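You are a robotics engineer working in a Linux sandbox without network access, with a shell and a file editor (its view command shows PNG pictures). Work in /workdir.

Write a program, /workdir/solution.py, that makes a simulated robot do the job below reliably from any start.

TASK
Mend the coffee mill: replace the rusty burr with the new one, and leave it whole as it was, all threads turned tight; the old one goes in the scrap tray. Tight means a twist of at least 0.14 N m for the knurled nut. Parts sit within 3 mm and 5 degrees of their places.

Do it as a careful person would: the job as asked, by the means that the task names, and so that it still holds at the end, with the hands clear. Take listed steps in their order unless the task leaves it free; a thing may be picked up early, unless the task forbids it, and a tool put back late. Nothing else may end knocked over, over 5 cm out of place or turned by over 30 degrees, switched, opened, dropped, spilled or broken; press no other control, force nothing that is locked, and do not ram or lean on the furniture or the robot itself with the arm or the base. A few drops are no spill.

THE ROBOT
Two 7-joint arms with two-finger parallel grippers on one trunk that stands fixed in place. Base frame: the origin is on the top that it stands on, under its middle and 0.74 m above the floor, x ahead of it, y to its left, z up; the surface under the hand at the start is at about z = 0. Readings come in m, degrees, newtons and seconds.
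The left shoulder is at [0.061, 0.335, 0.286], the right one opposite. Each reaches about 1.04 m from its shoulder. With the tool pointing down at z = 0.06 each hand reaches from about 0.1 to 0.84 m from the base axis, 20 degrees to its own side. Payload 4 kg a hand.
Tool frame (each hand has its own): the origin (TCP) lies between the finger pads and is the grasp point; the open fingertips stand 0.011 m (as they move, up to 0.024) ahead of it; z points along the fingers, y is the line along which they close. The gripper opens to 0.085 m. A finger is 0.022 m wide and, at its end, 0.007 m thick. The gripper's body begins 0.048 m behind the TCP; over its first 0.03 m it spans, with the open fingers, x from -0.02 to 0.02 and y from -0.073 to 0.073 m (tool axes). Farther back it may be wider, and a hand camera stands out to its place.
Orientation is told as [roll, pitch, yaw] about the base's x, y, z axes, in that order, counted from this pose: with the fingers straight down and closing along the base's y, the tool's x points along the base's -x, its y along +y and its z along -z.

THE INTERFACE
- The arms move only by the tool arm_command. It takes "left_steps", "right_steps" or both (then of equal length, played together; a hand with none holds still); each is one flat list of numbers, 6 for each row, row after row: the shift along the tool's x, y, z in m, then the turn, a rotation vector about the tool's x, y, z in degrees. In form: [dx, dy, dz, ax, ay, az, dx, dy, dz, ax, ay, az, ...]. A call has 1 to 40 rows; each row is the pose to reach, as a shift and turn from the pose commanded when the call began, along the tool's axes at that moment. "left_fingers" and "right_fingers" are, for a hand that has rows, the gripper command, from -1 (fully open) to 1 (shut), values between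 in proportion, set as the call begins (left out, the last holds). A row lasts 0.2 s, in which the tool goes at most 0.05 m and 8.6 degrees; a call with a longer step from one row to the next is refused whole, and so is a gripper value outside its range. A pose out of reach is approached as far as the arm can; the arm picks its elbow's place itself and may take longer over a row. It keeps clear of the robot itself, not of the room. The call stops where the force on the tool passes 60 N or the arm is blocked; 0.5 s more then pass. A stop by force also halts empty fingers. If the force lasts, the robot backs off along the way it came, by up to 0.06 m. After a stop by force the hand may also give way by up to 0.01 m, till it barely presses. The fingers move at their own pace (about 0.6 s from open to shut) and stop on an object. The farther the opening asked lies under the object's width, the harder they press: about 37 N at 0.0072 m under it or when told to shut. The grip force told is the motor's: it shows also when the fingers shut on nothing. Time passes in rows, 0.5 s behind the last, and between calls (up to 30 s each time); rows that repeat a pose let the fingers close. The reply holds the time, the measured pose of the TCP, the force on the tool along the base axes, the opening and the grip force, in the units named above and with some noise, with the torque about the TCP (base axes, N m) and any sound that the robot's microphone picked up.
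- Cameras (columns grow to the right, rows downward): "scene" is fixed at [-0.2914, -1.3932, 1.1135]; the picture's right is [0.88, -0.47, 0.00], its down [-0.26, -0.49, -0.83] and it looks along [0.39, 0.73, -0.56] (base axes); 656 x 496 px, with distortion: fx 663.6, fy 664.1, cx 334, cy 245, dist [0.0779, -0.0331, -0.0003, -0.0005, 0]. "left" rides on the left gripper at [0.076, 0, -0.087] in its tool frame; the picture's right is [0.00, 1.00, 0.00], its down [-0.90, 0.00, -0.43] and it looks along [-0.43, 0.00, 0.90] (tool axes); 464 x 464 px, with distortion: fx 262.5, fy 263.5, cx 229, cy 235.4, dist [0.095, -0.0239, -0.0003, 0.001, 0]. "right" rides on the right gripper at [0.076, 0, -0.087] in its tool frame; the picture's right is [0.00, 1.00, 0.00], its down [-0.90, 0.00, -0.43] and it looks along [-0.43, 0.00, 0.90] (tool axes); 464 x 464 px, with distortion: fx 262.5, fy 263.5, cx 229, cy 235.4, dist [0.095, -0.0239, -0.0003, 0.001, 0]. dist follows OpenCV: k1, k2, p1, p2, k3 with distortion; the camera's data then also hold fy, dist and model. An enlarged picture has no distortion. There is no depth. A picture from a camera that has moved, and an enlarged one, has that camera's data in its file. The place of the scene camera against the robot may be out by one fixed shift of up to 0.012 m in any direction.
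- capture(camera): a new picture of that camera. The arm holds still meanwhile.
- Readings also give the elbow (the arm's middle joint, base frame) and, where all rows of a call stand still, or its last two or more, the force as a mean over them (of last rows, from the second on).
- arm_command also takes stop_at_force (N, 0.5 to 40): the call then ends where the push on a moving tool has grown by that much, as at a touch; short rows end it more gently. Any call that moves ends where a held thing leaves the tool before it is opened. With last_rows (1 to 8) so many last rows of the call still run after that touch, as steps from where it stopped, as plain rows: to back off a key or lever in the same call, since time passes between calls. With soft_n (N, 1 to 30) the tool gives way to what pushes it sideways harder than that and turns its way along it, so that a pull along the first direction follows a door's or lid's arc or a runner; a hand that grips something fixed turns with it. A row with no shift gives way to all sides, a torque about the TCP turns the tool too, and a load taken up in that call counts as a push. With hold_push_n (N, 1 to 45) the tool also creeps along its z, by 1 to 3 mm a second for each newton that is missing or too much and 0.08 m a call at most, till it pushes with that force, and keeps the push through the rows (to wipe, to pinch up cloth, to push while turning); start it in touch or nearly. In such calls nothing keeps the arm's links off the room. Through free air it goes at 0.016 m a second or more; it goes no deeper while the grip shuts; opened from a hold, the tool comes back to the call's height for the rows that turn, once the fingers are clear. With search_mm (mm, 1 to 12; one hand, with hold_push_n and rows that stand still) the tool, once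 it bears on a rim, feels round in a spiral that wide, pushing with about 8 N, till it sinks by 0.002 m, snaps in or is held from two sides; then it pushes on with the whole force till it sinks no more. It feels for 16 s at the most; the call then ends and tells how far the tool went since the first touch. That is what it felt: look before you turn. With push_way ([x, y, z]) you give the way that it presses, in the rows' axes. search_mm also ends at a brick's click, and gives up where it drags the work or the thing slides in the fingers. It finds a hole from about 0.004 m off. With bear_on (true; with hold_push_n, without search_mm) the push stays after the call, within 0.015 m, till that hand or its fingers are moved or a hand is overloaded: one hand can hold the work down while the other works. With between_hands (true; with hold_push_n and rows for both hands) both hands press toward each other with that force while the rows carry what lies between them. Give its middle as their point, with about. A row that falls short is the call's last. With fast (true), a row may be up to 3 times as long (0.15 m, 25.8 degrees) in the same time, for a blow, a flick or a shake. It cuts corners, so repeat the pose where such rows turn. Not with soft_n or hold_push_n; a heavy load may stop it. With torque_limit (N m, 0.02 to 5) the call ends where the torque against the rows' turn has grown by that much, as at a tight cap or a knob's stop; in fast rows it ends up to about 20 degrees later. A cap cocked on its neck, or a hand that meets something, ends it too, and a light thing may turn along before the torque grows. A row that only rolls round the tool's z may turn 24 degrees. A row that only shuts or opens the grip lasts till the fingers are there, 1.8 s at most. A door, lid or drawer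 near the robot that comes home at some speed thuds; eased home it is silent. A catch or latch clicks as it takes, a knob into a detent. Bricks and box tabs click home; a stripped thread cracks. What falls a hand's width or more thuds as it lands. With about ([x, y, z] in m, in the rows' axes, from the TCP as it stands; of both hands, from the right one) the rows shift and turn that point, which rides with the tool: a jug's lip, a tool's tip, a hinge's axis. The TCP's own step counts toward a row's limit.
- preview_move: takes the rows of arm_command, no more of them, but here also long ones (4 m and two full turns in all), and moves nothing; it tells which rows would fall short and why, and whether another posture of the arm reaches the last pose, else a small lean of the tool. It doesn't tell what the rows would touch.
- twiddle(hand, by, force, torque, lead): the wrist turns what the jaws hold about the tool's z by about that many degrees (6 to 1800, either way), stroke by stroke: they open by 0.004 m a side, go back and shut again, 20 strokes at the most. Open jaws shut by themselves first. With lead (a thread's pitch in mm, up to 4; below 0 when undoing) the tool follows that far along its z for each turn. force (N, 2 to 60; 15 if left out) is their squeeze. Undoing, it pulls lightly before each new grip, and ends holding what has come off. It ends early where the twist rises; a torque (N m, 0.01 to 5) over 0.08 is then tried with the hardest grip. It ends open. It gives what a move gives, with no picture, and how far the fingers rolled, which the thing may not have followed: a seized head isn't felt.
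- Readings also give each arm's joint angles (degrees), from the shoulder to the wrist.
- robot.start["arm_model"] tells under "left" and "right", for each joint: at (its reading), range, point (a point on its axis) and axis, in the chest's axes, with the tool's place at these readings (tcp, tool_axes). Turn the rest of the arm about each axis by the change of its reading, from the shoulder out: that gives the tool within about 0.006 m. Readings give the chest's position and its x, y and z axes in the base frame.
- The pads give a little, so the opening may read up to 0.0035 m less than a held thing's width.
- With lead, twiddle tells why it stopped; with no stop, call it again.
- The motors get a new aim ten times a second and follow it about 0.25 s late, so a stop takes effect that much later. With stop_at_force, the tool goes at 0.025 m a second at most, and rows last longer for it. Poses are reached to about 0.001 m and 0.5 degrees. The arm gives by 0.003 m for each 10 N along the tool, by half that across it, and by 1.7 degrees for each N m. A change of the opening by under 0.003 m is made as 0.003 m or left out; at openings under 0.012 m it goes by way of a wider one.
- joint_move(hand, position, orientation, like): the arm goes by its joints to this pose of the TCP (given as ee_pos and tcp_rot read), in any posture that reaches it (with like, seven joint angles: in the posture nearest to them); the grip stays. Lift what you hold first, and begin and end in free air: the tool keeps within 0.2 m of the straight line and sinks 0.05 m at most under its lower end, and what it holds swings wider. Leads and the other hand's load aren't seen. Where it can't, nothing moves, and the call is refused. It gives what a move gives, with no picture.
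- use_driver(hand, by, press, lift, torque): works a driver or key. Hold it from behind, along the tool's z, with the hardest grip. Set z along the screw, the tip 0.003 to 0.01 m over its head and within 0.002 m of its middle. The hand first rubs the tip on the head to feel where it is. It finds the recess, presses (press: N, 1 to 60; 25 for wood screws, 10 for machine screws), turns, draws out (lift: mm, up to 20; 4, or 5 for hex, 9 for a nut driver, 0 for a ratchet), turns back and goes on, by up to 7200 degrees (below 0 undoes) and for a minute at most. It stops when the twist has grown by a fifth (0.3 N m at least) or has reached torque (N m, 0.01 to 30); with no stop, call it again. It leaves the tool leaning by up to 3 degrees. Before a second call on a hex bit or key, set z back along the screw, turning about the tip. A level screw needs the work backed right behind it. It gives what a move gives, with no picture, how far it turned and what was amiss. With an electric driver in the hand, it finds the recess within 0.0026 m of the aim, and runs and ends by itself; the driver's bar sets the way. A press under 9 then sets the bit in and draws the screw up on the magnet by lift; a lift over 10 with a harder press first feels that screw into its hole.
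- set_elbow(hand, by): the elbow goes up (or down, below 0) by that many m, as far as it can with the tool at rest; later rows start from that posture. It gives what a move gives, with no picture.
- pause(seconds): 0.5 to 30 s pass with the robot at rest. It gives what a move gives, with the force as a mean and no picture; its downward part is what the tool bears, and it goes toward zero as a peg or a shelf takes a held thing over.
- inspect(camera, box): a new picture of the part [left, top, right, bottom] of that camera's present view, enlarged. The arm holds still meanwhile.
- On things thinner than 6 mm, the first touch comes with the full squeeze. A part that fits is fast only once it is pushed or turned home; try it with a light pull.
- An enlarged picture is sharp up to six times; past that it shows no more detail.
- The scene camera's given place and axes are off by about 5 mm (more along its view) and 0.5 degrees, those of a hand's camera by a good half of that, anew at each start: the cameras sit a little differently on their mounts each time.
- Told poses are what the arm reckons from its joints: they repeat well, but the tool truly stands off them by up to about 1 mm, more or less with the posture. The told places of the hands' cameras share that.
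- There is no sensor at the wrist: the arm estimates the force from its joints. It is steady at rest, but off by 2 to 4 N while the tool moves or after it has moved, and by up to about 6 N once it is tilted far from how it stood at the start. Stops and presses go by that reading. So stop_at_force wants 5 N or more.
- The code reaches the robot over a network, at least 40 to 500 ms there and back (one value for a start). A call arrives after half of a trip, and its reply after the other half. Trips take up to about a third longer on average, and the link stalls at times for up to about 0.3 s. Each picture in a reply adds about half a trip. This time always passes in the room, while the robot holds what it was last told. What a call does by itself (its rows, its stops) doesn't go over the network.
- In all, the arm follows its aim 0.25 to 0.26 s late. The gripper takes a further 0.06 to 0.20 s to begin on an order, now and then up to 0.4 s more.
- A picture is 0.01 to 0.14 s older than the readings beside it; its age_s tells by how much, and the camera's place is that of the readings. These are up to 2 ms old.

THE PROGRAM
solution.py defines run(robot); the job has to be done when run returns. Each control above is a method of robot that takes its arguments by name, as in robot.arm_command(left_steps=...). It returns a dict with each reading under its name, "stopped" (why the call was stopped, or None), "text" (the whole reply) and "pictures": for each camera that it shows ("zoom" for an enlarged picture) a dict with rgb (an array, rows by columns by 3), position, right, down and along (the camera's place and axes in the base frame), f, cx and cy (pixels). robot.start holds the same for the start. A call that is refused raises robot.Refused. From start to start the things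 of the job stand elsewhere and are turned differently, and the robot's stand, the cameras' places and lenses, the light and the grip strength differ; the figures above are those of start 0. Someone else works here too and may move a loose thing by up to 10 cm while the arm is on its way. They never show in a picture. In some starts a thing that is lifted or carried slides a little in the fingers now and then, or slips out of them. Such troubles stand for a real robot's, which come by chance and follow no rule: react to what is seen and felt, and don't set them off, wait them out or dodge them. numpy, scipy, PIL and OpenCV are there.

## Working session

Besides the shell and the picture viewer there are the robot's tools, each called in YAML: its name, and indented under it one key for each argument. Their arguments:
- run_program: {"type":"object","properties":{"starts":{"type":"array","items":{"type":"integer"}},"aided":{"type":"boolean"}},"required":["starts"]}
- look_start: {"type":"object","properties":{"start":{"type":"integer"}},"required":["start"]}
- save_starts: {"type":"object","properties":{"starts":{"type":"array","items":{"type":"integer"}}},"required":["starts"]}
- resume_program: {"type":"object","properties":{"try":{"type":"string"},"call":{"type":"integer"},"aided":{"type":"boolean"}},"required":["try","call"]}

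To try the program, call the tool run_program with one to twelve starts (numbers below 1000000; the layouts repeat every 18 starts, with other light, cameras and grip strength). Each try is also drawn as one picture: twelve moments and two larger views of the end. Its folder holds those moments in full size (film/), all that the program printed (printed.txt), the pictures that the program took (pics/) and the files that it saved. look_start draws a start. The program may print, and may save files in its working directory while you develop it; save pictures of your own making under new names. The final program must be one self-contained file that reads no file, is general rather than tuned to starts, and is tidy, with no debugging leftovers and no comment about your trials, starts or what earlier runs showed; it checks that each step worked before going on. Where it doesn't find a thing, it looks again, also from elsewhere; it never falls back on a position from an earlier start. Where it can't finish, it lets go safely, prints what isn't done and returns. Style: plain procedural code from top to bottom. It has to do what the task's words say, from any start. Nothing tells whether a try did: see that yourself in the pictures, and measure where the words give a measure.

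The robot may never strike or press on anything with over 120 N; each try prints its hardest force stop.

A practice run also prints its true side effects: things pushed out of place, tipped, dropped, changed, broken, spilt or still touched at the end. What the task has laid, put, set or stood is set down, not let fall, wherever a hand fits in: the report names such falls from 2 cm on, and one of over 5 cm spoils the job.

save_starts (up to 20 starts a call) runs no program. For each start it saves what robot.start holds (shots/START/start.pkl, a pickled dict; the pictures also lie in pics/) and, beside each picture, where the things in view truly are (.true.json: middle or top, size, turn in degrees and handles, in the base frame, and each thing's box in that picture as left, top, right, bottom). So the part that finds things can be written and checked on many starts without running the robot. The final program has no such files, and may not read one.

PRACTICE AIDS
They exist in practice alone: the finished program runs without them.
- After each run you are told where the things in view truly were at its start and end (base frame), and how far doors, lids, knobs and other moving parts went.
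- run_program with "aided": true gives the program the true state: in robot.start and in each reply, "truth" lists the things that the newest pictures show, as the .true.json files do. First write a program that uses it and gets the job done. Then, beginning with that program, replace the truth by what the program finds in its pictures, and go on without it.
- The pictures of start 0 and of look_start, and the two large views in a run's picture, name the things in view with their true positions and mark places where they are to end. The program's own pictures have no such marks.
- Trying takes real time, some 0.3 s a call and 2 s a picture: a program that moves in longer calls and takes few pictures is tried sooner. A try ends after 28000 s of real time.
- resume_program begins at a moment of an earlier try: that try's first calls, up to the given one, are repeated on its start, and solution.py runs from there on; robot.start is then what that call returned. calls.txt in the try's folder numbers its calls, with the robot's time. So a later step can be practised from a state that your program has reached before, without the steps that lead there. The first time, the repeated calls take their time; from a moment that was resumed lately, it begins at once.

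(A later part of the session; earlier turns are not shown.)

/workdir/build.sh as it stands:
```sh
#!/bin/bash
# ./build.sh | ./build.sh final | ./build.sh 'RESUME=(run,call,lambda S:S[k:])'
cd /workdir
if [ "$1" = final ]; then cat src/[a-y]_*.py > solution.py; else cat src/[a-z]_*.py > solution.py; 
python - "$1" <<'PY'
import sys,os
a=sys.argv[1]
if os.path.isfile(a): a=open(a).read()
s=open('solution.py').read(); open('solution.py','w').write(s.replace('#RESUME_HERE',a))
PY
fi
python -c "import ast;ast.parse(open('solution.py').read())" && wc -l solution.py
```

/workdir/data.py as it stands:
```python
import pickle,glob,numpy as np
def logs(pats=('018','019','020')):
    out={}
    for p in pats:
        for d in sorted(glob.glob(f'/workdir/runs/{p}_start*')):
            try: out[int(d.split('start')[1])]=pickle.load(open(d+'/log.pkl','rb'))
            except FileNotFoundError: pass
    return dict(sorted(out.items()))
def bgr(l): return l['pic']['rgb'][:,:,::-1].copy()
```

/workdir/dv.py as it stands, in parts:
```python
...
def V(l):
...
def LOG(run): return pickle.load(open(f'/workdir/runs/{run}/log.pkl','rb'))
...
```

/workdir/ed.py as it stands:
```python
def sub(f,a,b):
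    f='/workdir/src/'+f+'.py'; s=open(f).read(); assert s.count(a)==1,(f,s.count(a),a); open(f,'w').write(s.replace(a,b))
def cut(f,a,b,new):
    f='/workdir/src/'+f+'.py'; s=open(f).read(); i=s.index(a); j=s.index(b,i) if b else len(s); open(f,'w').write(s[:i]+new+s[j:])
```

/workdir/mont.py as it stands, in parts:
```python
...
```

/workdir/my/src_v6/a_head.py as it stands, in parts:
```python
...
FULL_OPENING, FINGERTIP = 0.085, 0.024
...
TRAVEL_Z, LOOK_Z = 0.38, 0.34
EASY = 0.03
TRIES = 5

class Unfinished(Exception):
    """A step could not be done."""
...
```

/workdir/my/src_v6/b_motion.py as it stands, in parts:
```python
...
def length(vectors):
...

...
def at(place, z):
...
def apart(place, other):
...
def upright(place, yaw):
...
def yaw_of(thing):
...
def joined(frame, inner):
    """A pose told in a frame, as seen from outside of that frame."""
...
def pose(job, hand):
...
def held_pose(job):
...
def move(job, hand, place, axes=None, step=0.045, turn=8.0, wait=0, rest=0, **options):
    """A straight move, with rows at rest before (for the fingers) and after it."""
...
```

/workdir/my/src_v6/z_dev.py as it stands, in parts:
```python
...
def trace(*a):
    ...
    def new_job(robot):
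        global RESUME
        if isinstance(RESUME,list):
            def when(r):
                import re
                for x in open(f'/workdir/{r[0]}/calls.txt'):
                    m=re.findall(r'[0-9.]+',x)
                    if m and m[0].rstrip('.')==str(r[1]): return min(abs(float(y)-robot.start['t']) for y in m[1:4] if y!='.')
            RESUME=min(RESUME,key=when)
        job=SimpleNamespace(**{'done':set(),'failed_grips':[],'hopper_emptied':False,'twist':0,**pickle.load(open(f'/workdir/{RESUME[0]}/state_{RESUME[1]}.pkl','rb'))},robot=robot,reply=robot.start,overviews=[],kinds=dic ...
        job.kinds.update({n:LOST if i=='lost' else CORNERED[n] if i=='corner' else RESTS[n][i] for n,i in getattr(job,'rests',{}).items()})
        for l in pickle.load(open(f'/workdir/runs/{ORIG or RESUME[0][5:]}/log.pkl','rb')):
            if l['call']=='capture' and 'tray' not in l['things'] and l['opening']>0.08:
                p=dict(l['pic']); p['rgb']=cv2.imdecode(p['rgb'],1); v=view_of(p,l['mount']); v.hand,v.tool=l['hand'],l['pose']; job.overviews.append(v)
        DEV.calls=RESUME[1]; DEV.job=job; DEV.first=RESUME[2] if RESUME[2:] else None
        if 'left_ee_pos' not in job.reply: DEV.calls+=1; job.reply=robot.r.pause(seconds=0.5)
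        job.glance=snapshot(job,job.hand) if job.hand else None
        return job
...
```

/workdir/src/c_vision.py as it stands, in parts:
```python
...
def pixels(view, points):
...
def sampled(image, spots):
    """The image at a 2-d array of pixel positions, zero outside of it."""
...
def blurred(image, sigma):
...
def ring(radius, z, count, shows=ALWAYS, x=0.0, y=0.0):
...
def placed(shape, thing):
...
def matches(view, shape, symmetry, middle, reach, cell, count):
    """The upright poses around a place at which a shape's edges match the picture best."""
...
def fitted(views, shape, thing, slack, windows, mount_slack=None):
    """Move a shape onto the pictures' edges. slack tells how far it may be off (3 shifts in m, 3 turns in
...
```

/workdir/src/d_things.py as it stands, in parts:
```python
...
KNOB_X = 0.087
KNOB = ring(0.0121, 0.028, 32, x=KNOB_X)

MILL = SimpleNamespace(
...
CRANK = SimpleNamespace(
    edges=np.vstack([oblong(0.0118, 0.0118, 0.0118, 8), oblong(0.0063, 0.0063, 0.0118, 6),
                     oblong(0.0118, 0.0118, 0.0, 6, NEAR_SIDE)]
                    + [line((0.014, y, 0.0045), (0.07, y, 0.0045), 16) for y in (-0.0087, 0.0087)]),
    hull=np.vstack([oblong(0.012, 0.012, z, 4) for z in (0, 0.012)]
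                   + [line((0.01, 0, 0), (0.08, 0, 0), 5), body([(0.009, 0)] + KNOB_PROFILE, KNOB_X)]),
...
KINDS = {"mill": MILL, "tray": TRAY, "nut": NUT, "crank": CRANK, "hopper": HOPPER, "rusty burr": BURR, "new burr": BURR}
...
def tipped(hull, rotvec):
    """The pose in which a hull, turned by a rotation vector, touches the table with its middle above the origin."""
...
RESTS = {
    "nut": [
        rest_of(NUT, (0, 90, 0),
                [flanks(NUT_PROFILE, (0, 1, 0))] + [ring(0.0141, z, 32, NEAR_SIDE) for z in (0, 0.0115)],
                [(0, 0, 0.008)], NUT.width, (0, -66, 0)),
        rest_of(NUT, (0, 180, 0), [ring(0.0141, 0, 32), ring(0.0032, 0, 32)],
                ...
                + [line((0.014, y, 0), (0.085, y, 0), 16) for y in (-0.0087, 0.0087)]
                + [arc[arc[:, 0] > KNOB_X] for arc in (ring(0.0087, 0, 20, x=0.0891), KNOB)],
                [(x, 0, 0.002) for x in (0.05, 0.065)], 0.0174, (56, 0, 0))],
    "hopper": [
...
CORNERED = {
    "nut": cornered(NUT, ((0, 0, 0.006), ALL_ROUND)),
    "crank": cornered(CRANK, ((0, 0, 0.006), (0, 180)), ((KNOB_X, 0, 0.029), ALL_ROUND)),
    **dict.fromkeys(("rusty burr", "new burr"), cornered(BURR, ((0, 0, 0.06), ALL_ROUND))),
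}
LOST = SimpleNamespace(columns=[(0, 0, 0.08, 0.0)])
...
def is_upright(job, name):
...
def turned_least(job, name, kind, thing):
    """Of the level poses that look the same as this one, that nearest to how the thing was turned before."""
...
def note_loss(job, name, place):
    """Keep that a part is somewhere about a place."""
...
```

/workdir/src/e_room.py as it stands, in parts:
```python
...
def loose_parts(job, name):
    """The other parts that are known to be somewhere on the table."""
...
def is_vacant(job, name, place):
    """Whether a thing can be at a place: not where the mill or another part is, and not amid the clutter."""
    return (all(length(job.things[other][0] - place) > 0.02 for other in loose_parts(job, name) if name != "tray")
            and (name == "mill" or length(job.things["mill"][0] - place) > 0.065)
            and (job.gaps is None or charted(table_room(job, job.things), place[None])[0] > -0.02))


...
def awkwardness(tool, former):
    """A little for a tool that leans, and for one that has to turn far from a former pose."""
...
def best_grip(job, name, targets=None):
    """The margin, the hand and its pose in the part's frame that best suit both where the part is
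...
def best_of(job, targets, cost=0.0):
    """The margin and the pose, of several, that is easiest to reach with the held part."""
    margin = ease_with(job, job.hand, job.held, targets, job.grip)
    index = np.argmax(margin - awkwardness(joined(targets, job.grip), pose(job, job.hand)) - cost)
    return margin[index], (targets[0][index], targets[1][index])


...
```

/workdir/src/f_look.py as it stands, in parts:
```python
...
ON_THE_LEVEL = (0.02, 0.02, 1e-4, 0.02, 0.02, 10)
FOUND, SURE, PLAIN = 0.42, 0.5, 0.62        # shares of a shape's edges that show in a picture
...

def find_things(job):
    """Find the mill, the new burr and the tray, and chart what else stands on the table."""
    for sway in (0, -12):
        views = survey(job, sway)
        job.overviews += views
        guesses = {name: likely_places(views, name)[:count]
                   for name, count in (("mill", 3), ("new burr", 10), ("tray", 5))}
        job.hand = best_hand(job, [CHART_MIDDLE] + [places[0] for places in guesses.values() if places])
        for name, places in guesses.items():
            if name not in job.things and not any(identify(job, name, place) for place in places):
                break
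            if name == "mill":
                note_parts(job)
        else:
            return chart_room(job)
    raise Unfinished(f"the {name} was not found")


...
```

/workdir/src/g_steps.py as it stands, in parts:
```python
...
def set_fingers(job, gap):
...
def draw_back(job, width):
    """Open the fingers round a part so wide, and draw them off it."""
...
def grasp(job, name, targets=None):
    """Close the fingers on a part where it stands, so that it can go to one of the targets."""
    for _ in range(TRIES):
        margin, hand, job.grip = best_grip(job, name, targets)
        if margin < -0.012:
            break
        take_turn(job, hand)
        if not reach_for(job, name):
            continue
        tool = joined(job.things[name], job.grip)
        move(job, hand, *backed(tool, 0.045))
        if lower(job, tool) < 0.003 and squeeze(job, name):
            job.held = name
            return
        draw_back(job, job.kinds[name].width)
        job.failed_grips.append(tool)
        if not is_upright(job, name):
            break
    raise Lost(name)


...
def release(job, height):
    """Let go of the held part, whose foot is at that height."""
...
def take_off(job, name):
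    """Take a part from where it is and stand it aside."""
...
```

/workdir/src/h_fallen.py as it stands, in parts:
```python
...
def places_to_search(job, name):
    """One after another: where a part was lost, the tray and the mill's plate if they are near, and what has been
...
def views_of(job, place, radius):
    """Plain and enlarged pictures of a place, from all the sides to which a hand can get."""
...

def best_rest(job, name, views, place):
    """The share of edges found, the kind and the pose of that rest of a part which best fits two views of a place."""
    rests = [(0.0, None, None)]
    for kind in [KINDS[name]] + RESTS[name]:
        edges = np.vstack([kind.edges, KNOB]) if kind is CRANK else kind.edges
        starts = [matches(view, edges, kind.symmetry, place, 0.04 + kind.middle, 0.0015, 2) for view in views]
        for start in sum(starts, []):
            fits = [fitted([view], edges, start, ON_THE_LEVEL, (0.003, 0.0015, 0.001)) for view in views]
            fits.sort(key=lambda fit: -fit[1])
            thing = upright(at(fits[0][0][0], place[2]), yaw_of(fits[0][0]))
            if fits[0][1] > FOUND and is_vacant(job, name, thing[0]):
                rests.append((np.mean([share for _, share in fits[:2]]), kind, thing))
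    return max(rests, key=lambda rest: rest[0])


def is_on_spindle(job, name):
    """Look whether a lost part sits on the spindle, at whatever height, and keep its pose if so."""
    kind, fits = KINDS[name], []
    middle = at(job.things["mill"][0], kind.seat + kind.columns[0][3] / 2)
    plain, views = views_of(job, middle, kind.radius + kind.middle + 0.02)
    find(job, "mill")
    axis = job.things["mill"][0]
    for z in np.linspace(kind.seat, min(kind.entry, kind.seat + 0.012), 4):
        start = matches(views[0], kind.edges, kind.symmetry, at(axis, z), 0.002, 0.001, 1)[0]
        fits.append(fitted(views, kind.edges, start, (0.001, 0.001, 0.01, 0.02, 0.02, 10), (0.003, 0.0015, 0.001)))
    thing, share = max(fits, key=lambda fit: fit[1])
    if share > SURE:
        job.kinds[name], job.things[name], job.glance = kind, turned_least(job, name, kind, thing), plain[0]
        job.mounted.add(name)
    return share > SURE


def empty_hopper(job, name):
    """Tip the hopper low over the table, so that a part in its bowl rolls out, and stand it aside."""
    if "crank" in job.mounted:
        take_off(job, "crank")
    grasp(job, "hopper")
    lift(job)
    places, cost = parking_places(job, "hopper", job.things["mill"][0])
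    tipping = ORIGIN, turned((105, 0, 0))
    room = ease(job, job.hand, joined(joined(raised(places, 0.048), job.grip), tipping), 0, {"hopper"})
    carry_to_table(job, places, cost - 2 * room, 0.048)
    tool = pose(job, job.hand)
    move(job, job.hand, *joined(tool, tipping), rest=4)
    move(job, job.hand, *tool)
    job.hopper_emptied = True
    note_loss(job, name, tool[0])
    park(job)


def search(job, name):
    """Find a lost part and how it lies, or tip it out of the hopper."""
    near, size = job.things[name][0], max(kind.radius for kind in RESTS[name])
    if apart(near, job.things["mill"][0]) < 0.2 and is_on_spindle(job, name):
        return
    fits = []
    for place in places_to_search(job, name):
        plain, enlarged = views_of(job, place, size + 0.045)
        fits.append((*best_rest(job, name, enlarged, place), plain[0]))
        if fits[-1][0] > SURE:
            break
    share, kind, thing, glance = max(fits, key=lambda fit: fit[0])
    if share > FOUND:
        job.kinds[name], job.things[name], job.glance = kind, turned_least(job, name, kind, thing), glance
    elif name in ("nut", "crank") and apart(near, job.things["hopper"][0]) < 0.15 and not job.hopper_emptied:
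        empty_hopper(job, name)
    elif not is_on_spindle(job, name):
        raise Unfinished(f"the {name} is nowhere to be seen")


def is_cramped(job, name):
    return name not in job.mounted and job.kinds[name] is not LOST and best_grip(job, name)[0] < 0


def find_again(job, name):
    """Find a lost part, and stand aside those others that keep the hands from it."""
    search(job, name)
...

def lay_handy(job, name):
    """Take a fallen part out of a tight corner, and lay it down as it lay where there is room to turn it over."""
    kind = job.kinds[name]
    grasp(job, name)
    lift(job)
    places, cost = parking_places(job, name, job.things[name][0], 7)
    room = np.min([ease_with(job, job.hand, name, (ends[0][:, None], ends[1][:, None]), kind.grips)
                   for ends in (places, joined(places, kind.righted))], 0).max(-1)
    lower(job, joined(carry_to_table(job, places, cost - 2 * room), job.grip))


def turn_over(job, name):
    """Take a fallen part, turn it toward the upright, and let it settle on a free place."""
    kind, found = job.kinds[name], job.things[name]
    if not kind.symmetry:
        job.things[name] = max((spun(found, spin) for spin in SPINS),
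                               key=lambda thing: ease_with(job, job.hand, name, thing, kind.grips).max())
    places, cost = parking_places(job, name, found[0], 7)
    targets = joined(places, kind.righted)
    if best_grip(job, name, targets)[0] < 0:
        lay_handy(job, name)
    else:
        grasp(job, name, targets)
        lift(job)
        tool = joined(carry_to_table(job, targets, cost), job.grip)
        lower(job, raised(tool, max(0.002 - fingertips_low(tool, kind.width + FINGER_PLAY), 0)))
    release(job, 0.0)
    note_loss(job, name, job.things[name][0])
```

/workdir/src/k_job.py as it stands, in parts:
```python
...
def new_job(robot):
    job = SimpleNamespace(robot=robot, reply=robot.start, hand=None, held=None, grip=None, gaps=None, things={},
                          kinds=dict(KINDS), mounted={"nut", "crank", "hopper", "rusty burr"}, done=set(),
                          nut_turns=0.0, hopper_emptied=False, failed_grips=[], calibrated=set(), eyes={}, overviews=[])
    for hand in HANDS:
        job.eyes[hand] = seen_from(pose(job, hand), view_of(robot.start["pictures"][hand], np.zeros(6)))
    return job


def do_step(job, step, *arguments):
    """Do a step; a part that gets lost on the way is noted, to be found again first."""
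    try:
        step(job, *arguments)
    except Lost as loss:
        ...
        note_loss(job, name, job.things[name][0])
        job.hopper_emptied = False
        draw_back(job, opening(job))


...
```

```bash
cd /workdir && cat > t27.py <<'E'
from dv import *
import os
def ratio(v,th):
    P=joined(th,(np.array([[[0.083,0,0.036],[0.02,0,0.0045],[0.035,0,0.0045],[0.05,0,0.0045]]]),np.eye(3)))[0]
    c=sampled(blurred(v.rgb,1.5),pixels(v,P))[0,:,0]; return c[0]/(np.median(c[1:])+1)
R=[]
for d in sorted(glob.glob('runs/0[345]*')):
    run=os.path.basename(d)
    if run<'035' or not os.path.exists(d+'/log.pkl'): continue
    L=LOG(run)
    for l in L:
        t=l['truth'].get('mill crank')
        if l['tag'][:2]==('search','crank') and l['call']=='inspect' and (t or (run=='051_start57' and l['n'] in(245,247,249))):
            t=t or dict(centre=[0.178,0.095,0.02],tilt=163)
            if t['centre'][2]>0.05 or 20<t['tilt']<150: continue
            v=V(l); c=at(np.array(t['centre']),0); s=pixels(v,c)
            if not(60<s.min() and s.max()<400): continue
            v.rgb=v.rgb*np.float32(np.clip(100/(np.percentile(v.rgb,70)+1),1,2.5))
            f=max((fitted([v],CRANK.edges,s,ON_THE_LEVEL,(0.003,0.0015,0.001)) for s in matches(v,CRANK.edges,360,c,0.06,0.0015,2)),key=lambda f:f[1])
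            if f[1]>0.4: R.append((t['tilt'],run,l['n'],round(float(f[1]),2),round(float(ratio(v,f[0])),2)))
for r in sorted(R): print(*r,end=' | ')
E
python t27.py
```

```text
0 035_start1 60 0.8 2.85 | 0 035_start1 62 0.74 2.95 | 0 042_start31 108 0.79 3.65 | 0 042_start31 110 0.84 3.46 | 0 042_start35 43 0.55 2.8 | 0 042_start35 45 0.61 2.54 | 0 043_start32 6 0.72 2.67 | 0 044_start35 2 0.53 2.98 | 0 044_start35 4 0.55 2.71 | 0 044_start35 6 0.51 2.78 | 0 048_start31 98 0.85 3.55 | 0 048_start31 100 0.81 3.31 | 0 048_start31 102 0.86 3.4 | 164 042_start31 231 0.61 1.12 | 164 042_start31 233 0.68 1.08 | 164 042_start31 239 0.63 1.01 | 164 042_start31 241 0.61 1.06 | 164 045_start31 6 0.51 1.08 | 164 045_start31 22 0.65 0.98 | 164 045_start31 24 0.62 1.02 | 164 045_start31 26 0.45 0.0 | 164 045_start31 28 0.63 1.0 | 164 045_start31 30 0.63 0.99 | 164 045_start31 32 0.46 0.0 | 164 045_start31 34 0.61 1.0 | 164 045_start31 36 0.59 1.1 | 164 045_start31 38 0.51 0.0 | 164 045_start31 40 0.62 1.02 | 164 045_start31 42 0.64 1.01 | 164 045_start31 44 0.42 0.0 | 164 045_start31 46 0.62 1.04 | 164 045_start31 48 0.63 1.12 | 164 045_start31 50 0.47 0.0 | 164 045_start31 52 0.62 1.07 | 164 045_start31 54 0.61 1.09 | 164 045_start31 56 0.51 0.0 | 164 045_start31 58 0.63 1.06 | 164 045_start31 60 0.61 1.09 | 164 045_start31 62 0.46 0.0 | 164 045_start31 64 0.62 1.02 | 164 045_start31 66 0.6 1.11 | 164 045_start31 68 0.44 0.0 | 164 045_start31 70 0.66 1.01 | 164 045_start31 72 0.6 1.07 | 164 046_start31 6 0.53 1.07 | 164 046_start31 22 0.62 1.01 | 164 046_start31 24 0.56 0.98 | 164 046_start31 26 0.43 1.01 | 164 048_start31 6 0.54 1.04 | 164 048_start31 22 0.62 0.96 | 164 048_start31 24 0.54 0.94 | 164 048_start31 26 0.59 0.95 | 164 048_start31 30 0.46 0.95 | 164 048_start31 32 0.61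 0.92 | 164 048_start31 34 0.5 0.98 | 
```

```bash
cd /workdir && python - <<'E'
from ed import *
cut('h_fallen','def best_rest(job','def is_on_spindle(','''def shows_knob(view, crank):
    """Whether the pale knob of a crank at this pose shows above its dark arm."""
    points = placed(np.vstack([ring(0.003, 0.036, 3, x=KNOB_X - 0.003), ring(0.004, 0.0045, 3, x=0.03)]), crank)[:, :3]
    knob, arm = np.median(sampled(view.rgb, pixels(view, points.reshape(2, 3, 3)))[..., 0], 1)
    return knob > 1.7 * arm


def best_rest(job, name, views, place):
    """The share of edges found, the kind and the pose of that rest of a part which best fits two views of a place."""
    rests = [(0.0, None, None)]
    for kind in [KINDS[name]] + RESTS[name]:
        starts = [matches(view, kind.edges, kind.symmetry, place, 0.04 + kind.middle, 0.0015, 2) for view in views]
        for start in sum(starts, []):
            fits = [fitted([view], kind.edges, start, ON_THE_LEVEL, (0.003, 0.0015, 0.001)) for view in views]
            fits.sort(key=lambda fit: -fit[1])
            thing = upright(at(fits[0][0][0], place[2]), yaw_of(fits[0][0]))
            if kind is CRANK and not any(shows_knob(view, thing) for view in views):
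                continue
            if fits[0][1] > FOUND and is_vacant(job, name, thing[0]):
                rests.append((np.mean([share for _, share in fits[:2]]), kind, thing))
    return max(rests, key=lambda rest: rest[0])


''')
sub('d_things','''KNOB = ring(0.0121, 0.028, 32, x=KNOB_X)
''','')
sub('d_things','''for arc in (ring(0.0087, 0, 20, x=0.0891), KNOB)],''','''
                   for arc in (ring(0.0087, 0, 20, x=0.0891), ring(0.0121, 0.028, 32, x=KNOB_X))],''')
sub('d_things','> KNOB_X] \n','> KNOB_X]\n')
sub('e_room','''    """Whether a thing can be at a place: not where the mill or another part is, and not amid the clutter."""
    return (all(length(job.things[other][0] - place) > 0.02 for other in loose_parts(job, name) if name != "tray")
''','''    """Whether a thing can be at a place: not amid the clutter, and not where the mill or another part is,
    though the tray may be under a part and the crank may lie across one."""
    others = [] if name in ("tray", "crank") else loose_parts(job, name)
    return (all(length(job.things[other][0] - place) > 0.02 for other in others)
''')
cut('h_fallen','def is_cramped(job','def lay_handy(','''def is_cramped(job, name, margin=0.0):
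    return name not in job.mounted and job.kinds[name] is not LOST and best_grip(job, name)[0] < margin


def find_again(job, name):
    """Find a lost part, and stand aside those others that keep the hands from it;
    one on which it may be lying is moved only if nothing else helps."""
    search(job, name)
    if name in CORNERED and is_upright(job, name) and is_cramped(job, name):
        job.kinds[name] = CORNERED[name]
    for other in sorted(set(loose_parts(job, name)) - job.done):
        if is_upright(job, other) and is_cramped(job, name):
            hulls = [placed(job.kinds[part].hull, job.things[part])[:, :2] for part in (name, other)]
            gap = spatial.distance.cdist(*hulls).min()
            if gap < 0.09 and is_cramped(job, name, 0.0 if gap > 0.01 else TIGHTEST):
                take_off(job, other)


''')
sub('g_steps','if margin < -0.012:','if margin < TIGHTEST:')
sub('a_head','EASY = 0.03\n','EASY, TIGHTEST = 0.03, -0.012       # margins of room round the hand\n')
E
grep -n "KNOB\b" src/*.py; sed -n '/"crank": \[/,/"rusty burr"/p' src/d_things.py; ./build.sh 'RESUME=[("runs/051_start57",296),("runs/051_start59",219)]'
```

```text
    "crank": [
        crank_on_its_side(1), crank_on_its_side(-1),
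        rest_of(CRANK, (0, -163.5, 0), [oblong(0.0118, 0.0118, 0, 6), oblong(0.0075, 0.0075, 0, 3)]
                + [line((0.014, y, 0), (0.085, y, 0), 16) for y in (-0.0087, 0.0087)]
                + [arc[arc[:, 0] > KNOB_X]
                   for arc in (ring(0.0087, 0, 20, x=0.0891), ring(0.0121, 0.028, 32, x=KNOB_X))],
                [(x, 0, 0.002) for x in (0.05, 0.065)], 0.0174, (56, 0, 0))],
    "hopper": [
        rest_of(HOPPER, (0, 65.5, 0),
                [flanks(HOPPER_PROFILE[:2], (0, 1, 0)), ring(0.0505, 0.06, 56), ring(0.0272, 0, 48, NEAR_SIDE)],
                [(0, 0, 0.011)], 0.054, (0, -48, 0), (-12, -6, 0)),
        rest_of(HOPPER, (0, 180, 0), [ring(0.0509, 0.06, 48), ring(0.0272, 0, 32), ring(0.015, 0, 24)],
                [(0, 0, 0.012)], 0.054, (0, -108, 0), (40, 48, 56), symmetry=0)],
    "rusty burr": [LYING_BURR],
1845 solution.py
```

resume_program:
  try: "runs/051_start59"
  call: 219
  aided: true

```text
start 59: the program ran to its end; ended at 573 s after 96 calls; force stops 0; side effects: none; picture: runs/052_start59/film.png
truly, at the start (base frame, m): coffee mill middle [0.626, 0.467, 0.103], turned 153.0 degrees; grounds drawer middle [0.634, 0.483, 0.044], turned 153.0 degrees; new burr middle [0.791, 0.491, 0.041], turned 40.0 degrees; copper hopper middle [0.626, 0.467, 0.144], turned 153.0 degrees; mill crank middle [0.587, 0.487, 0.201], turned 153.0 degrees; knurled nut middle [0.626, 0.467, 0.205], turned 153.0 degrees; rusty burr middle [0.626, 0.467, 0.154], turned 153.0 degrees; handmill scrap top [0.233, 0.064, 0.004], turned -145.0 degrees; leaflet middle [0.363, 0.237, 0.133], turned 140.0 degrees; orange t-shirt middle [0.512, -0.168, 0.036], its own corners (two of the hem, then the upper outer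 ends) [[0.459, -0.227, 0.005], [0.505, -0.171, 0.005], [0.616, -0.203, 0.005], [0.419, -0.153, 0.005]], the middle of its top edge [0.588, -0.125, 0.009], 20% lying open; enamel basin middle [0.516, -0.177, 0.04], turned -45.0 degrees; red mailer left inner wall middle [0.387, -0.543, 0.002], turned to 0.0 degrees (shut 90.0, open 0.0)
truly, at the end (base frame, m): coffee mill middle [0.626, 0.467, 0.103], turned 153.0 degrees; grounds drawer middle [0.634, 0.483, 0.044], turned 153.0 degrees; new burr middle [0.626, 0.467, 0.154], turned 76.0 degrees; copper hopper middle [0.409, 0.474, 0.038], turned 133.0 degrees; mill crank middle [0.549, 0.32, 0.019], turned 140.0 degrees; knurled nut middle [0.491, 0.58, 0.009], turned 46.0 degrees
truly, parts that move: red mailer left inner wall turns from 90 (shut) to 0 (open) degrees: 0 at the start, 0 to 0 on the way, 0 at the end
  search hopper 0 [656 292   0]  | true 661,291 z[-0.038, 0.114] y-115.0 t66
  from [708 146   0] call 259
  search hopper 0 [669 163   0]  | true 665,166 z[-0.027, 0.103] y42.0 t66
  from [747 247   0] call 284
  search hopper 0 [716 270   0]  | true 710,273 z[-0.038, 0.114] y49.0 t66
Stopped: there is no free place for the hopper. Not done: stand the hopper up; put on the hopper; put on the crank; put on the nut and turn it tight; check the mill.
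```

resume_program:
  try: "runs/051_start57"
  call: 296
  aided: true

```text
start 57: the program ran to its end; ended at 940 s after 189 calls; force stops 0; side effects: none; picture: runs/053_start57/film.png
truly, at the start (base frame, m): coffee mill middle [0.272, -0.058, 0.103], turned -58.0 degrees; grounds drawer middle [0.257, -0.068, 0.044], turned -58.0 degrees; new burr middle [0.18, 0.166, 0.041], turned 15.0 degrees; copper hopper middle [0.272, -0.058, 0.144], turned -58.0 degrees; mill crank middle [0.296, -0.095, 0.201], turned -58.0 degrees; knurled nut middle [0.272, -0.058, 0.205], turned -58.0 degrees; rusty burr middle [0.272, -0.058, 0.154], turned -58.0 degrees; leaflet middle [0.529, -0.084, 0.133], turned -94.0 degrees; stoneware weight middle [0.345, 0.353, 0.013], turned -90.0 degrees
truly, at the end (base frame, m): coffee mill middle [0.273, -0.058, 0.103], turned -58.0 degrees; grounds drawer middle [0.257, -0.068, 0.044], turned -58.0 degrees; new burr middle [0.272, -0.058, 0.154], turned 16.0 degrees; copper hopper middle [0.13, 0.1, 0.031], turned -158.0 degrees; rusty burr middle [0.789, -0.029, 0.045], turned -64.0 degrees
truly, parts that move: red mailer left inner wall turns from 90 (shut) to 0 (open) degrees: 0 at the start, 0 to 0 on the way, 0 at the end; red mailer left lid wing turns from 90 (shut) to 0 (open) degrees: 0 at the start, 0 to 0 on the way, 0 at the end
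  search crank lost [318  49   0]  | true 314,124 z[-0.018, 0.043] y-101.0 t133
Stopped: there is no free place for the hopper. Not done: find the crank again; put on the hopper; put on the crank; put on the nut and turn it tight; check the mill.
```

```bash
cd /workdir && f(){ grep -v 'best_of\|\. travel\|^ *File\|^    \+[a-z~^].*[(^~]\|Traceback\|^$' runs/$1/trace.txt | awk '/#[0-9]/{printf "%s ", $1; next}{print}' | sed 's/  */ /g; s/ t0.0)/)/g; s/el0.[0-9]*//' | cut -c1-210; }; f 052_start59 | head -50; echo; f 053_start57 | head -12
```

```text
#0 STATE 220 ('find_again', ('hopper',))
#1 #2 #3 #4 #5 #6 best_rest [0.71, 0.28, 0.0] -> 0.0000 None
#7 . newly_covered [hopper ] -> [[0.654, 0.27, 0.0]] t=402.2 l T(640.6,426.9,339.7 y-77 l0.1) F[0.5, 0.3, 0.6] o0.0848 g0.0  
#8 #9 #10 #11 #12 #13 best_rest [0.654, 0.27, 0.0] -> 0.7668 P(656.2,291.7,0.0 y170.0)
STATE 245 ('turn_over', ('hopper',))
> turn_over [hopper]
 > grasp [hopper [arr arr]]
#14 #15 . closer_look [left hopper P(656.2,291.7,0.0 y170.0)] -> [P(656.8,291.5,0.0 y170.0) 0.8227] | true 661,291 z[-0.038, 0.114] y-115.0 t66
 . lower [T(679.6,287.5,41.3 y170 l0.0)] -> -0.0001 t=439.8 l T(679.6,287.8,41.2 y170 l0.4) F[-0.6, 0.7, 1.9] o0.072 g0.1  
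 < grasp -> None t=441.5 l T(679.8,287.9,41.7 y170 l0.4) F[-1.0, 1.1, 1.4] o0.0549 g38.2  
 . check_hold [] -> True | true 661,291 z[-0.038, 0.114] y-115.0 t66
 . carry [P(706.9,145.8,56.2 y-40.0 t48.0)] -> True t=448.6 l T(671.3,175.1,67.0 y-40 l48.1) F[-2.1, 0.3, -1.9] o0.0549 g37.7  
 . lower [T(671.6,175.5,26.7 y-40 l48.0)] -> 0.0000 t=451.0 l T(672.2,175.2,26.7 y-40 l48.0) F[-2.0, 1.3, -0.6] o0.0549 g38.0  
 . release [0.0000] -> None t=453.4 l T(628.6,210.7,77.1 y-40 l48.0) F[-2.8, 1.3, -1.2] o0.0724 g0.2  
 SLIP hopper P(707.7,145.6,0.0 y-39.9) t=453.4 l T(628.6,210.7,77.1 y-40 l48.0) F[-2.8, 1.3, -1.2] o0.0724 g0.2  None
< turn_over -> None t=453.4 l T(628.6,210.7,77.1 y-40 l48.0) F[-2.8, 1.3, -1.2] o0.0724 g0.2  
STATE 259 ('find_again', ('hopper',))
#16 #17 #18 #19 #20 #21 best_rest [0.708, 0.146, 0.0] -> 0.7599 P(669.5,162.8,0.0 y-43.8)
STATE 270 ('turn_over', ('hopper',))
> turn_over [hopper]
 > grasp [hopper [arr arr]]
#22 #23 . closer_look [left hopper P(669.5,162.8,0.0 y-43.8)] -> [P(669.3,163.0,0.0 y-43.6) 0.6672] | true 665,166 z[-0.027, 0.103] y42.0 t66
 . lower [T(650.2,176.6,40.8 y136 l16.0)] -> -0.0008 t=497.7 l T(649.6,176.7,40.0 y136 l16.2) F[-0.9, 0.7, 1.0] o0.0724 g0.1  
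 < grasp -> None t=499.2 l T(649.8,176.2,40.3 y136 l16.1) F[-0.6, 0.5, 1.0] o0.056 g37.2  
 . check_hold [] -> True | true 665,166 z[-0.027, 0.103] y42.0 t66
 . carry [P(746.9,245.8,56.2 y-40.0 t48.0)] -> True t=503.7 l T(710.1,271.4,66.7 y147 l50.0) F[-2.1, 0.4, -1.4] o0.056 g37.2  
 . lower [T(709.7,272.7,33.5 y147 l50.0)] -> -0.0001 t=505.8 l T(709.6,274.0,33.4 y147 l49.8) F[-2.3, 1.4, -0.8] o0.056 g37.7  
 . release [0.0000] -> None t=508.3 l T(655.5,292.8,82.4 y147 l49.9) F[-1.2, 1.2, -0.3] o0.0724 g0.1  
 SLIP hopper P(746.8,247.1,0.0 y-40.1) t=508.3 l T(655.5,292.8,82.4 y147 l49.9) F[-1.2, 1.2, -0.3] o0.0724 g0.1  None
< turn_over -> None t=508.3 l T(655.5,292.8,82.4 y147 l49.9) F[-1.2, 1.2, -0.3] o0.0724 g0.1  
STATE 284 ('find_again', ('hopper',))
#24 #25 #26 #27 #28 #29 best_rest [0.747, 0.247, 0.0] -> 0.7908 P(716.1,270.4,0.0 y-25.9)
STATE 295 ('turn_over', ('hopper',))
> turn_over [hopper]
 > grasp [hopper [arr arr]]
#30 #31 . closer_look [left hopper P(716.1,270.4,0.0 y-25.9)] -> [P(715.7,270.8,0.0 y-25.9) 0.7055] | true 710,273 z[-0.038, 0.114] y49.0 t66
 . lower [T(691.2,279.0,40.6 y156 l19.9)] -> -0.0007 t=548.3 l T(691.1,278.9,39.9 y156 l20.1) F[-0.8, 0.4, 1.2] o0.0724 g0.0  
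 < grasp -> None t=550.7 l T(690.9,279.2,40.2 y156 l20.1) F[-0.8, 0.3, 1.5] o0.056 g37.4  
 . check_hold [] -> True | true 710,273 z[-0.038, 0.114] y49.0 t66
 ! turn_over Unfinished('there is no free place for the hopper')
> park []
 . carry [P(410.0,480.0,40.0 y60.0)] -> True t=557.1 l T(399.5,456.9,79.9 y-118 l20.1) F[0.2, -0.2, -1.6] o0.056 g37.2  
 . check_hold [] -> True | true 710,273 z[-0.038, 0.114] y49.0 t66
 . lower [T(400.1,456.2,37.6 y-118 l19.9)] -> 0.0027 t=560.0 l T(400.8,455.8,40.3 y-118 l20.0) F[-1.6, -0.7, 8.2] o0.056 g37.0  
 . release [0.0000] -> None t=562.8 l T(410.9,432.5,108.2 y-118 l19.9) F[-0.7, 0.2, -0.2] o0.072 g0.1  
#32 . closer_look [left hopper P(410.7,479.7,0.0 y60.0)] -> [P(412.7,479.5,0.0 y57.6) 0.7239] | true 409,474 z[-0.038, 0.114] y133.0 t66
< park -> None t=562.8 l T(410.9,432.5,108.2 y-118 l19.9) F[-0.7, 0.2, -0.2] o0.072 g0.1  
cpu 11.881294542

#0 STATE 297 ('find_again', ('crank',))
> is_on_spindle [crank]
#1 #2 #3 #4 #5 #6 #7 . closer_look [left mill P(271.8,-58.2,0.0 y32.1)] -> [P(271.8,-58.2,0.0 y32.1) 0.9050] | true 273,-58 z[0.0, 0.206] y-58.0 t0
< is_on_spindle -> False t=518.4 l T(232.4,-79.0,340.2 y-152 l0.2) F[0.7, 0.0, 1.9] o0.0851 g0.1  
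#8 #9 #10 #11 #12 #13 best_rest [0.318, 0.049, 0.0] -> 0.0000 None
#14 . newly_covered [crank ] -> [[0.307, 0.081, 0.0] [0.31, 0.164, 0.0]] t=552.4 l T(346.3,169.2,499.8 y150 l10.0) F[-1.1, -1.7, 0.2] o0.0851 g0.0  
#15 #16 #17 #18 #19 #20 best_rest [0.307, 0.081, 0.0] -> 0.0000 None
#21 #22 #23 #24 #25 #26 best_rest [0.31, 0.164, 0.0] -> 0.0000 None
#27 . newly_covered [crank ] -> [[0.307, 0.083, 0.0] [0.311, 0.16, 0.0]] t=615.7 l T(364.9,90.8,367.3 y-0 l0.1) F[0.9, 0.3, 2.3] o0.0851 g0.1  
#28 . newly_covered [crank ] -> [[-0.073, -0.23, 0.0] [0.048, 0.254, 0.0] [0.31, 0.085, 0.0] [0.312, 0.173, 0.0]] t=631.5 r T(234.4,-33.3,339.8 y142 l0.4) F[-0.4, 0.1, -0.5] o0.0419 g0.0  
#29 #30 #31 #32 best_rest [0.048, 0.254, 0.0] -> 0.0000 None
#33 #34 #35 #36 #37 #38 best_rest [-0.073, -0.23, 0.0] -> 0.0000 None
```

```bash
cd /workdir && python - <<'E'
from ed import *
sub('e_room','''    index = np.argmax(margin - awkwardness(joined(targets, job.grip), pose(job, job.hand)) - cost)
''','''    cost = cost + awkwardness(joined(targets, job.grip), pose(job, job.hand))
    index = np.argmax(margin - cost - 0.5 * (margin < 0))
''')
sub('h_fallen','''    release(job, 0.0)
    note_loss(job, name, job.things[name][0])''','''    place, job.held = held_pose(job)[0], None
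    if name == "hopper":        # its bowl overhangs the fingers, so they leave on the level
        set_fingers(job, FULL_OPENING)
        tool = pose(job, job.hand)
        move(job, job.hand, tool[0] - 0.08 * at(tool[1][:, 2], 0), step=0.02)
    draw_back(job, kind.width)
    note_loss(job, name, place)''')
cut('h_fallen','def search(job, name):','def is_cramped(','''def search(job, name):
    """Find a lost part and how it lies. Failing that, move a part on which it may lean, or tip it out of the hopper."""
    near, size = job.things[name][0], max(kind.radius for kind in RESTS[name])
    if apart(near, job.things["mill"][0]) < 0.2 and is_on_spindle(job, name):
        return
    fits, props = [], []
    for place in places_to_search(job, name):
        plain, enlarged = views_of(job, place, size + 0.045)
        fits.append((*best_rest(job, name, enlarged, place), plain[0]))
        if fits[-1][0] > SURE:
            break
        props += [other for other in loose_parts(job, name) if other not in job.done | job.tried
                  and is_upright(job, other) and apart(job.things[other][0], place) < KINDS[other].radius + 0.04]
    share, kind, thing, glance = max(fits, key=lambda fit: fit[0])
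    if share > FOUND:
        job.kinds[name], job.things[name], job.glance = kind, turned_least(job, name, kind, thing), glance
    elif props:
        job.tried.add(props[0])
        take_off(job, props[0])
    elif name in ("nut", "crank") and apart(near, job.things["hopper"][0]) < 0.15 and "bowl" not in job.tried:
        empty_hopper(job, name)
    elif not is_on_spindle(job, name):
        raise Unfinished(f"the {name} is nowhere to be seen")


''')
sub('h_fallen','    job.hopper_emptied = True\n','    job.tried.add("bowl")\n')
sub('k_job','hopper_emptied=False, failed_grips','tried=set(), failed_grips')
sub('k_job','        job.hopper_emptied = False\n','        job.tried.clear()\n')
sub('z_dev',"'hopper_emptied':False","'tried':set()")
E
grep -n "hopper_emptied" src/*; ./build.sh 'RESUME=[("runs/051_start57",296),("runs/051_start59",219)]'
```

```text
1856 solution.py
```

resume_program:
  try: "runs/051_start59"
  call: 219
  aided: true

```text
start 59: the program ran to its end; ended at 869 s after 313 calls; force stops 0; side effects: none; picture: runs/054_start59/film.png
truly, at the start (base frame, m): coffee mill middle [0.626, 0.467, 0.103], turned 153.0 degrees; grounds drawer middle [0.634, 0.483, 0.044], turned 153.0 degrees; new burr middle [0.791, 0.491, 0.041], turned 40.0 degrees; copper hopper middle [0.626, 0.467, 0.144], turned 153.0 degrees; mill crank middle [0.587, 0.487, 0.201], turned 153.0 degrees; knurled nut middle [0.626, 0.467, 0.205], turned 153.0 degrees; rusty burr middle [0.626, 0.467, 0.154], turned 153.0 degrees; handmill scrap top [0.233, 0.064, 0.004], turned -145.0 degrees; leaflet middle [0.363, 0.237, 0.133], turned 140.0 degrees; orange t-shirt middle [0.512, -0.168, 0.036], its own corners (two of the hem, then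 the upper outer ends) [[0.459, -0.227, 0.005], [0.505, -0.171, 0.005], [0.616, -0.203, 0.005], [0.419, -0.153, 0.005]], the middle of its top edge [0.588, -0.125, 0.009], 20% lying open; enamel basin middle [0.516, -0.177, 0.04], turned -45.0 degrees; red mailer left inner wall middle [0.387, -0.543, 0.002], turned to 0.0 degrees (shut 90.0, open 0.0)
truly, at the end (base frame, m): coffee mill middle [0.626, 0.467, 0.103], turned 153.0 degrees; grounds drawer middle [0.634, 0.483, 0.044], turned 153.0 degrees; new burr middle [0.626, 0.466, 0.154], turned 62.0 degrees; copper hopper middle [0.626, 0.467, 0.144], turned -1.0 degrees; mill crank middle [0.588, 0.488, 0.201], turned 150.0 degrees; knurled nut middle [0.626, 0.467, 0.205], turned 47.0 degrees
truly, parts that move: red mailer left inner wall turns from 90 (shut) to 0 (open) degrees: 0 at the start, 0 to 0 on the way, 0 at the end
  search hopper 0 [656 292   0]  | true 661,291 z[-0.038, 0.114] y-115.0 t66
  from [687 206  17] call 261
  search hopper up [658 230   0]  | true 657,230 z[0.0, 0.063] y17.0 t0
The crank is not in the fingers; looking for it.
  from [547 323  39] call 319
  search crank up [550 319   0]  | true 518,348 z[0.0, 0.038] y138.0 t0
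The mill is mended; its nut took a twist of 0.59 N m.
```

resume_program:
  try: "runs/051_start57"
  call: 296
  aided: true

```text
start 57: the program ran to its end; ended at 1465 s after 497 calls; force stops 0; side effects: none; picture: runs/055_start57/film.png
truly, at the start (base frame, m): coffee mill middle [0.272, -0.058, 0.103], turned -58.0 degrees; grounds drawer middle [0.257, -0.068, 0.044], turned -58.0 degrees; new burr middle [0.18, 0.166, 0.041], turned 15.0 degrees; copper hopper middle [0.272, -0.058, 0.144], turned -58.0 degrees; mill crank middle [0.296, -0.095, 0.201], turned -58.0 degrees; knurled nut middle [0.272, -0.058, 0.205], turned -58.0 degrees; rusty burr middle [0.272, -0.058, 0.154], turned -58.0 degrees; leaflet middle [0.529, -0.084, 0.133], turned -94.0 degrees; stoneware weight middle [0.345, 0.353, 0.013], turned -90.0 degrees
truly, at the end (base frame, m): coffee mill middle [0.273, -0.058, 0.103], turned -58.0 degrees; grounds drawer middle [0.257, -0.068, 0.044], turned -58.0 degrees; new burr middle [0.272, -0.058, 0.154], turned 31.0 degrees; copper hopper middle [0.273, -0.058, 0.144], turned -59.0 degrees; mill crank middle [0.294, -0.096, 0.201], turned -60.0 degrees; knurled nut middle [0.273, -0.058, 0.205], turned 126.0 degrees; rusty burr middle [0.789, -0.029, 0.045], turned -64.0 degrees
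truly, parts that move: red mailer left inner wall turns from 90 (shut) to 0 (open) degrees: 0 at the start, 0 to 0 on the way, 0 at the end; red mailer left lid wing turns from 90 (shut) to 0 (open) degrees: 0 at the start, 0 to 0 on the way, 0 at the end; red mailer left back ear turns from 90 (shut) to 0 (open) degrees: 0 at the start, 0 to 0 on the way, 0 at the end; red mailer left wall top turns from 90 (shut) to 0 (open) degrees: 0 at the start, 0 to 0 on the way, 0 at the end; red mailer left outer wall turns from 90 (shut) to 0 (open) degrees: -0 at the start, -0 to -0 on the way, -0 at the end
  search crank lost [318  49   0]  | true 181,112 z[-0.025, 0.042] y-126.0 t164
  search crank 2 [182 113   0]  | true 181,112 z[-0.025, 0.042] y-126.0 t164
  from [ 36 168  14] call 564
  search crank 0 [ 67 151   0]  | true 68,150 z[-0.004, 0.03] y-107.0 t82
  from [309 200   0] call 590
  search crank 0 [309 197   0]  | true 310,197 z[-0.004, 0.03] y-57.0 t82
  from [343 190  17] call 615
  search crank up [321 231   0]  | true 354,202 z[0.0, 0.038] y-42.0 t0
The mill is mended; its nut took a twist of 0.37 N m.
```

```bash
cd /workdir && cat > my/exp7.py <<'E'
def exp(job):
    find_again(job,'hopper')
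    k=RESTS['hopper'][0]; keep=k.righted
    k.righted=tipped(k.hull,(0,62,0))
    turn_over(job,'hopper'); k.righted=keep
RESUME=("runs/051_start59",219,exp); UNTIL=lambda job:'hopper' in job.done
E
./build.sh my/exp7.py; cat > f.sh <<'E'
#!/bin/bash
grep -v 'best_of\|\. travel\|^ *File\|^    \+[a-z~^].*[(^~]\|Traceback\|^$' runs/$1/trace.txt | sed -n "/${2:-.}/,\$p" | awk '/#[0-9]/{printf "%s ", $1; next}{print}' | sed 's/  */ /g; s/ t0.0)/)/g; s/el0.[0-9]*//' | cut -c1-200 | head -${3:-60}
E
chmod +x f.sh
```

```text
1862 solution.py
```

resume_program:
  try: "runs/051_start59"
  call: 219
  aided: true

```text
start 59: the program ran to its end; ended at 729 s after 183 calls; force stops 0; side effects: none; picture: runs/056_start59/film.png
truly, at the start (base frame, m): coffee mill middle [0.626, 0.467, 0.103], turned 153.0 degrees; grounds drawer middle [0.634, 0.483, 0.044], turned 153.0 degrees; new burr middle [0.791, 0.491, 0.041], turned 40.0 degrees; copper hopper middle [0.626, 0.467, 0.144], turned 153.0 degrees; mill crank middle [0.587, 0.487, 0.201], turned 153.0 degrees; knurled nut middle [0.626, 0.467, 0.205], turned 153.0 degrees; rusty burr middle [0.626, 0.467, 0.154], turned 153.0 degrees; handmill scrap top [0.233, 0.064, 0.004], turned -145.0 degrees; leaflet middle [0.363, 0.237, 0.133], turned 140.0 degrees; orange t-shirt middle [0.512, -0.168, 0.036], its own corners (two of the hem, then the upper outer ends) [[0.459, -0.227, 0.005], [0.505, -0.171, 0.005], [0.616, -0.203, 0.005], [0.419, -0.153, 0.005]], the middle of its top edge [0.588, -0.125, 0.009], 20% lying open; enamel basin middle [0.516, -0.177, 0.04], turned -45.0 degrees; red mailer left inner wall middle [0.387, -0.543, 0.002], turned to 0.0 degrees (shut 90.0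, open 0.0)
truly, at the end (base frame, m): coffee mill middle [0.626, 0.467, 0.103], turned 153.0 degrees; grounds drawer middle [0.634, 0.483, 0.044], turned 153.0 degrees; new burr middle [0.626, 0.467, 0.154], turned 76.0 degrees; copper hopper middle [0.551, 0.74, 0.031], turned 46.0 degrees; mill crank middle [0.549, 0.32, 0.019], turned 140.0 degrees; knurled nut middle [0.51, 0.619, 0.009], turned 46.0 degrees
truly, parts that move: red mailer left inner wall turns from 90 (shut) to 0 (open) degrees: 0 at the start, 0 to 0 on the way, 0 at the end
  search hopper 0 [656 292   0]  | true 661,291 z[-0.038, 0.114] y-115.0 t66
  from [719 155  38] call 261
  search hopper 1 [648 188   0] 
The hopper is not in the fingers; looking for it.
  from [648 188   0] call 296
  search hopper 1 [651 189   0] 
The hopper is not in the fingers; looking for it.
  from [652 188   0] call 320
  search hopper 1 [652 188   0]  | true 652,187 z[0.0, 0.063] y-54.0 t180
  from [390 541   0] call 349
  search hopper 1 [391 538   0]  | true 391,539 z[0.0, 0.063] y76.0 t180
Stopped: row 7 steps farther than a row can; nothing moved. Not done: stand the hopper up; put on the hopper; put on the crank; put on the nut and turn it tight; check the mill.
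```

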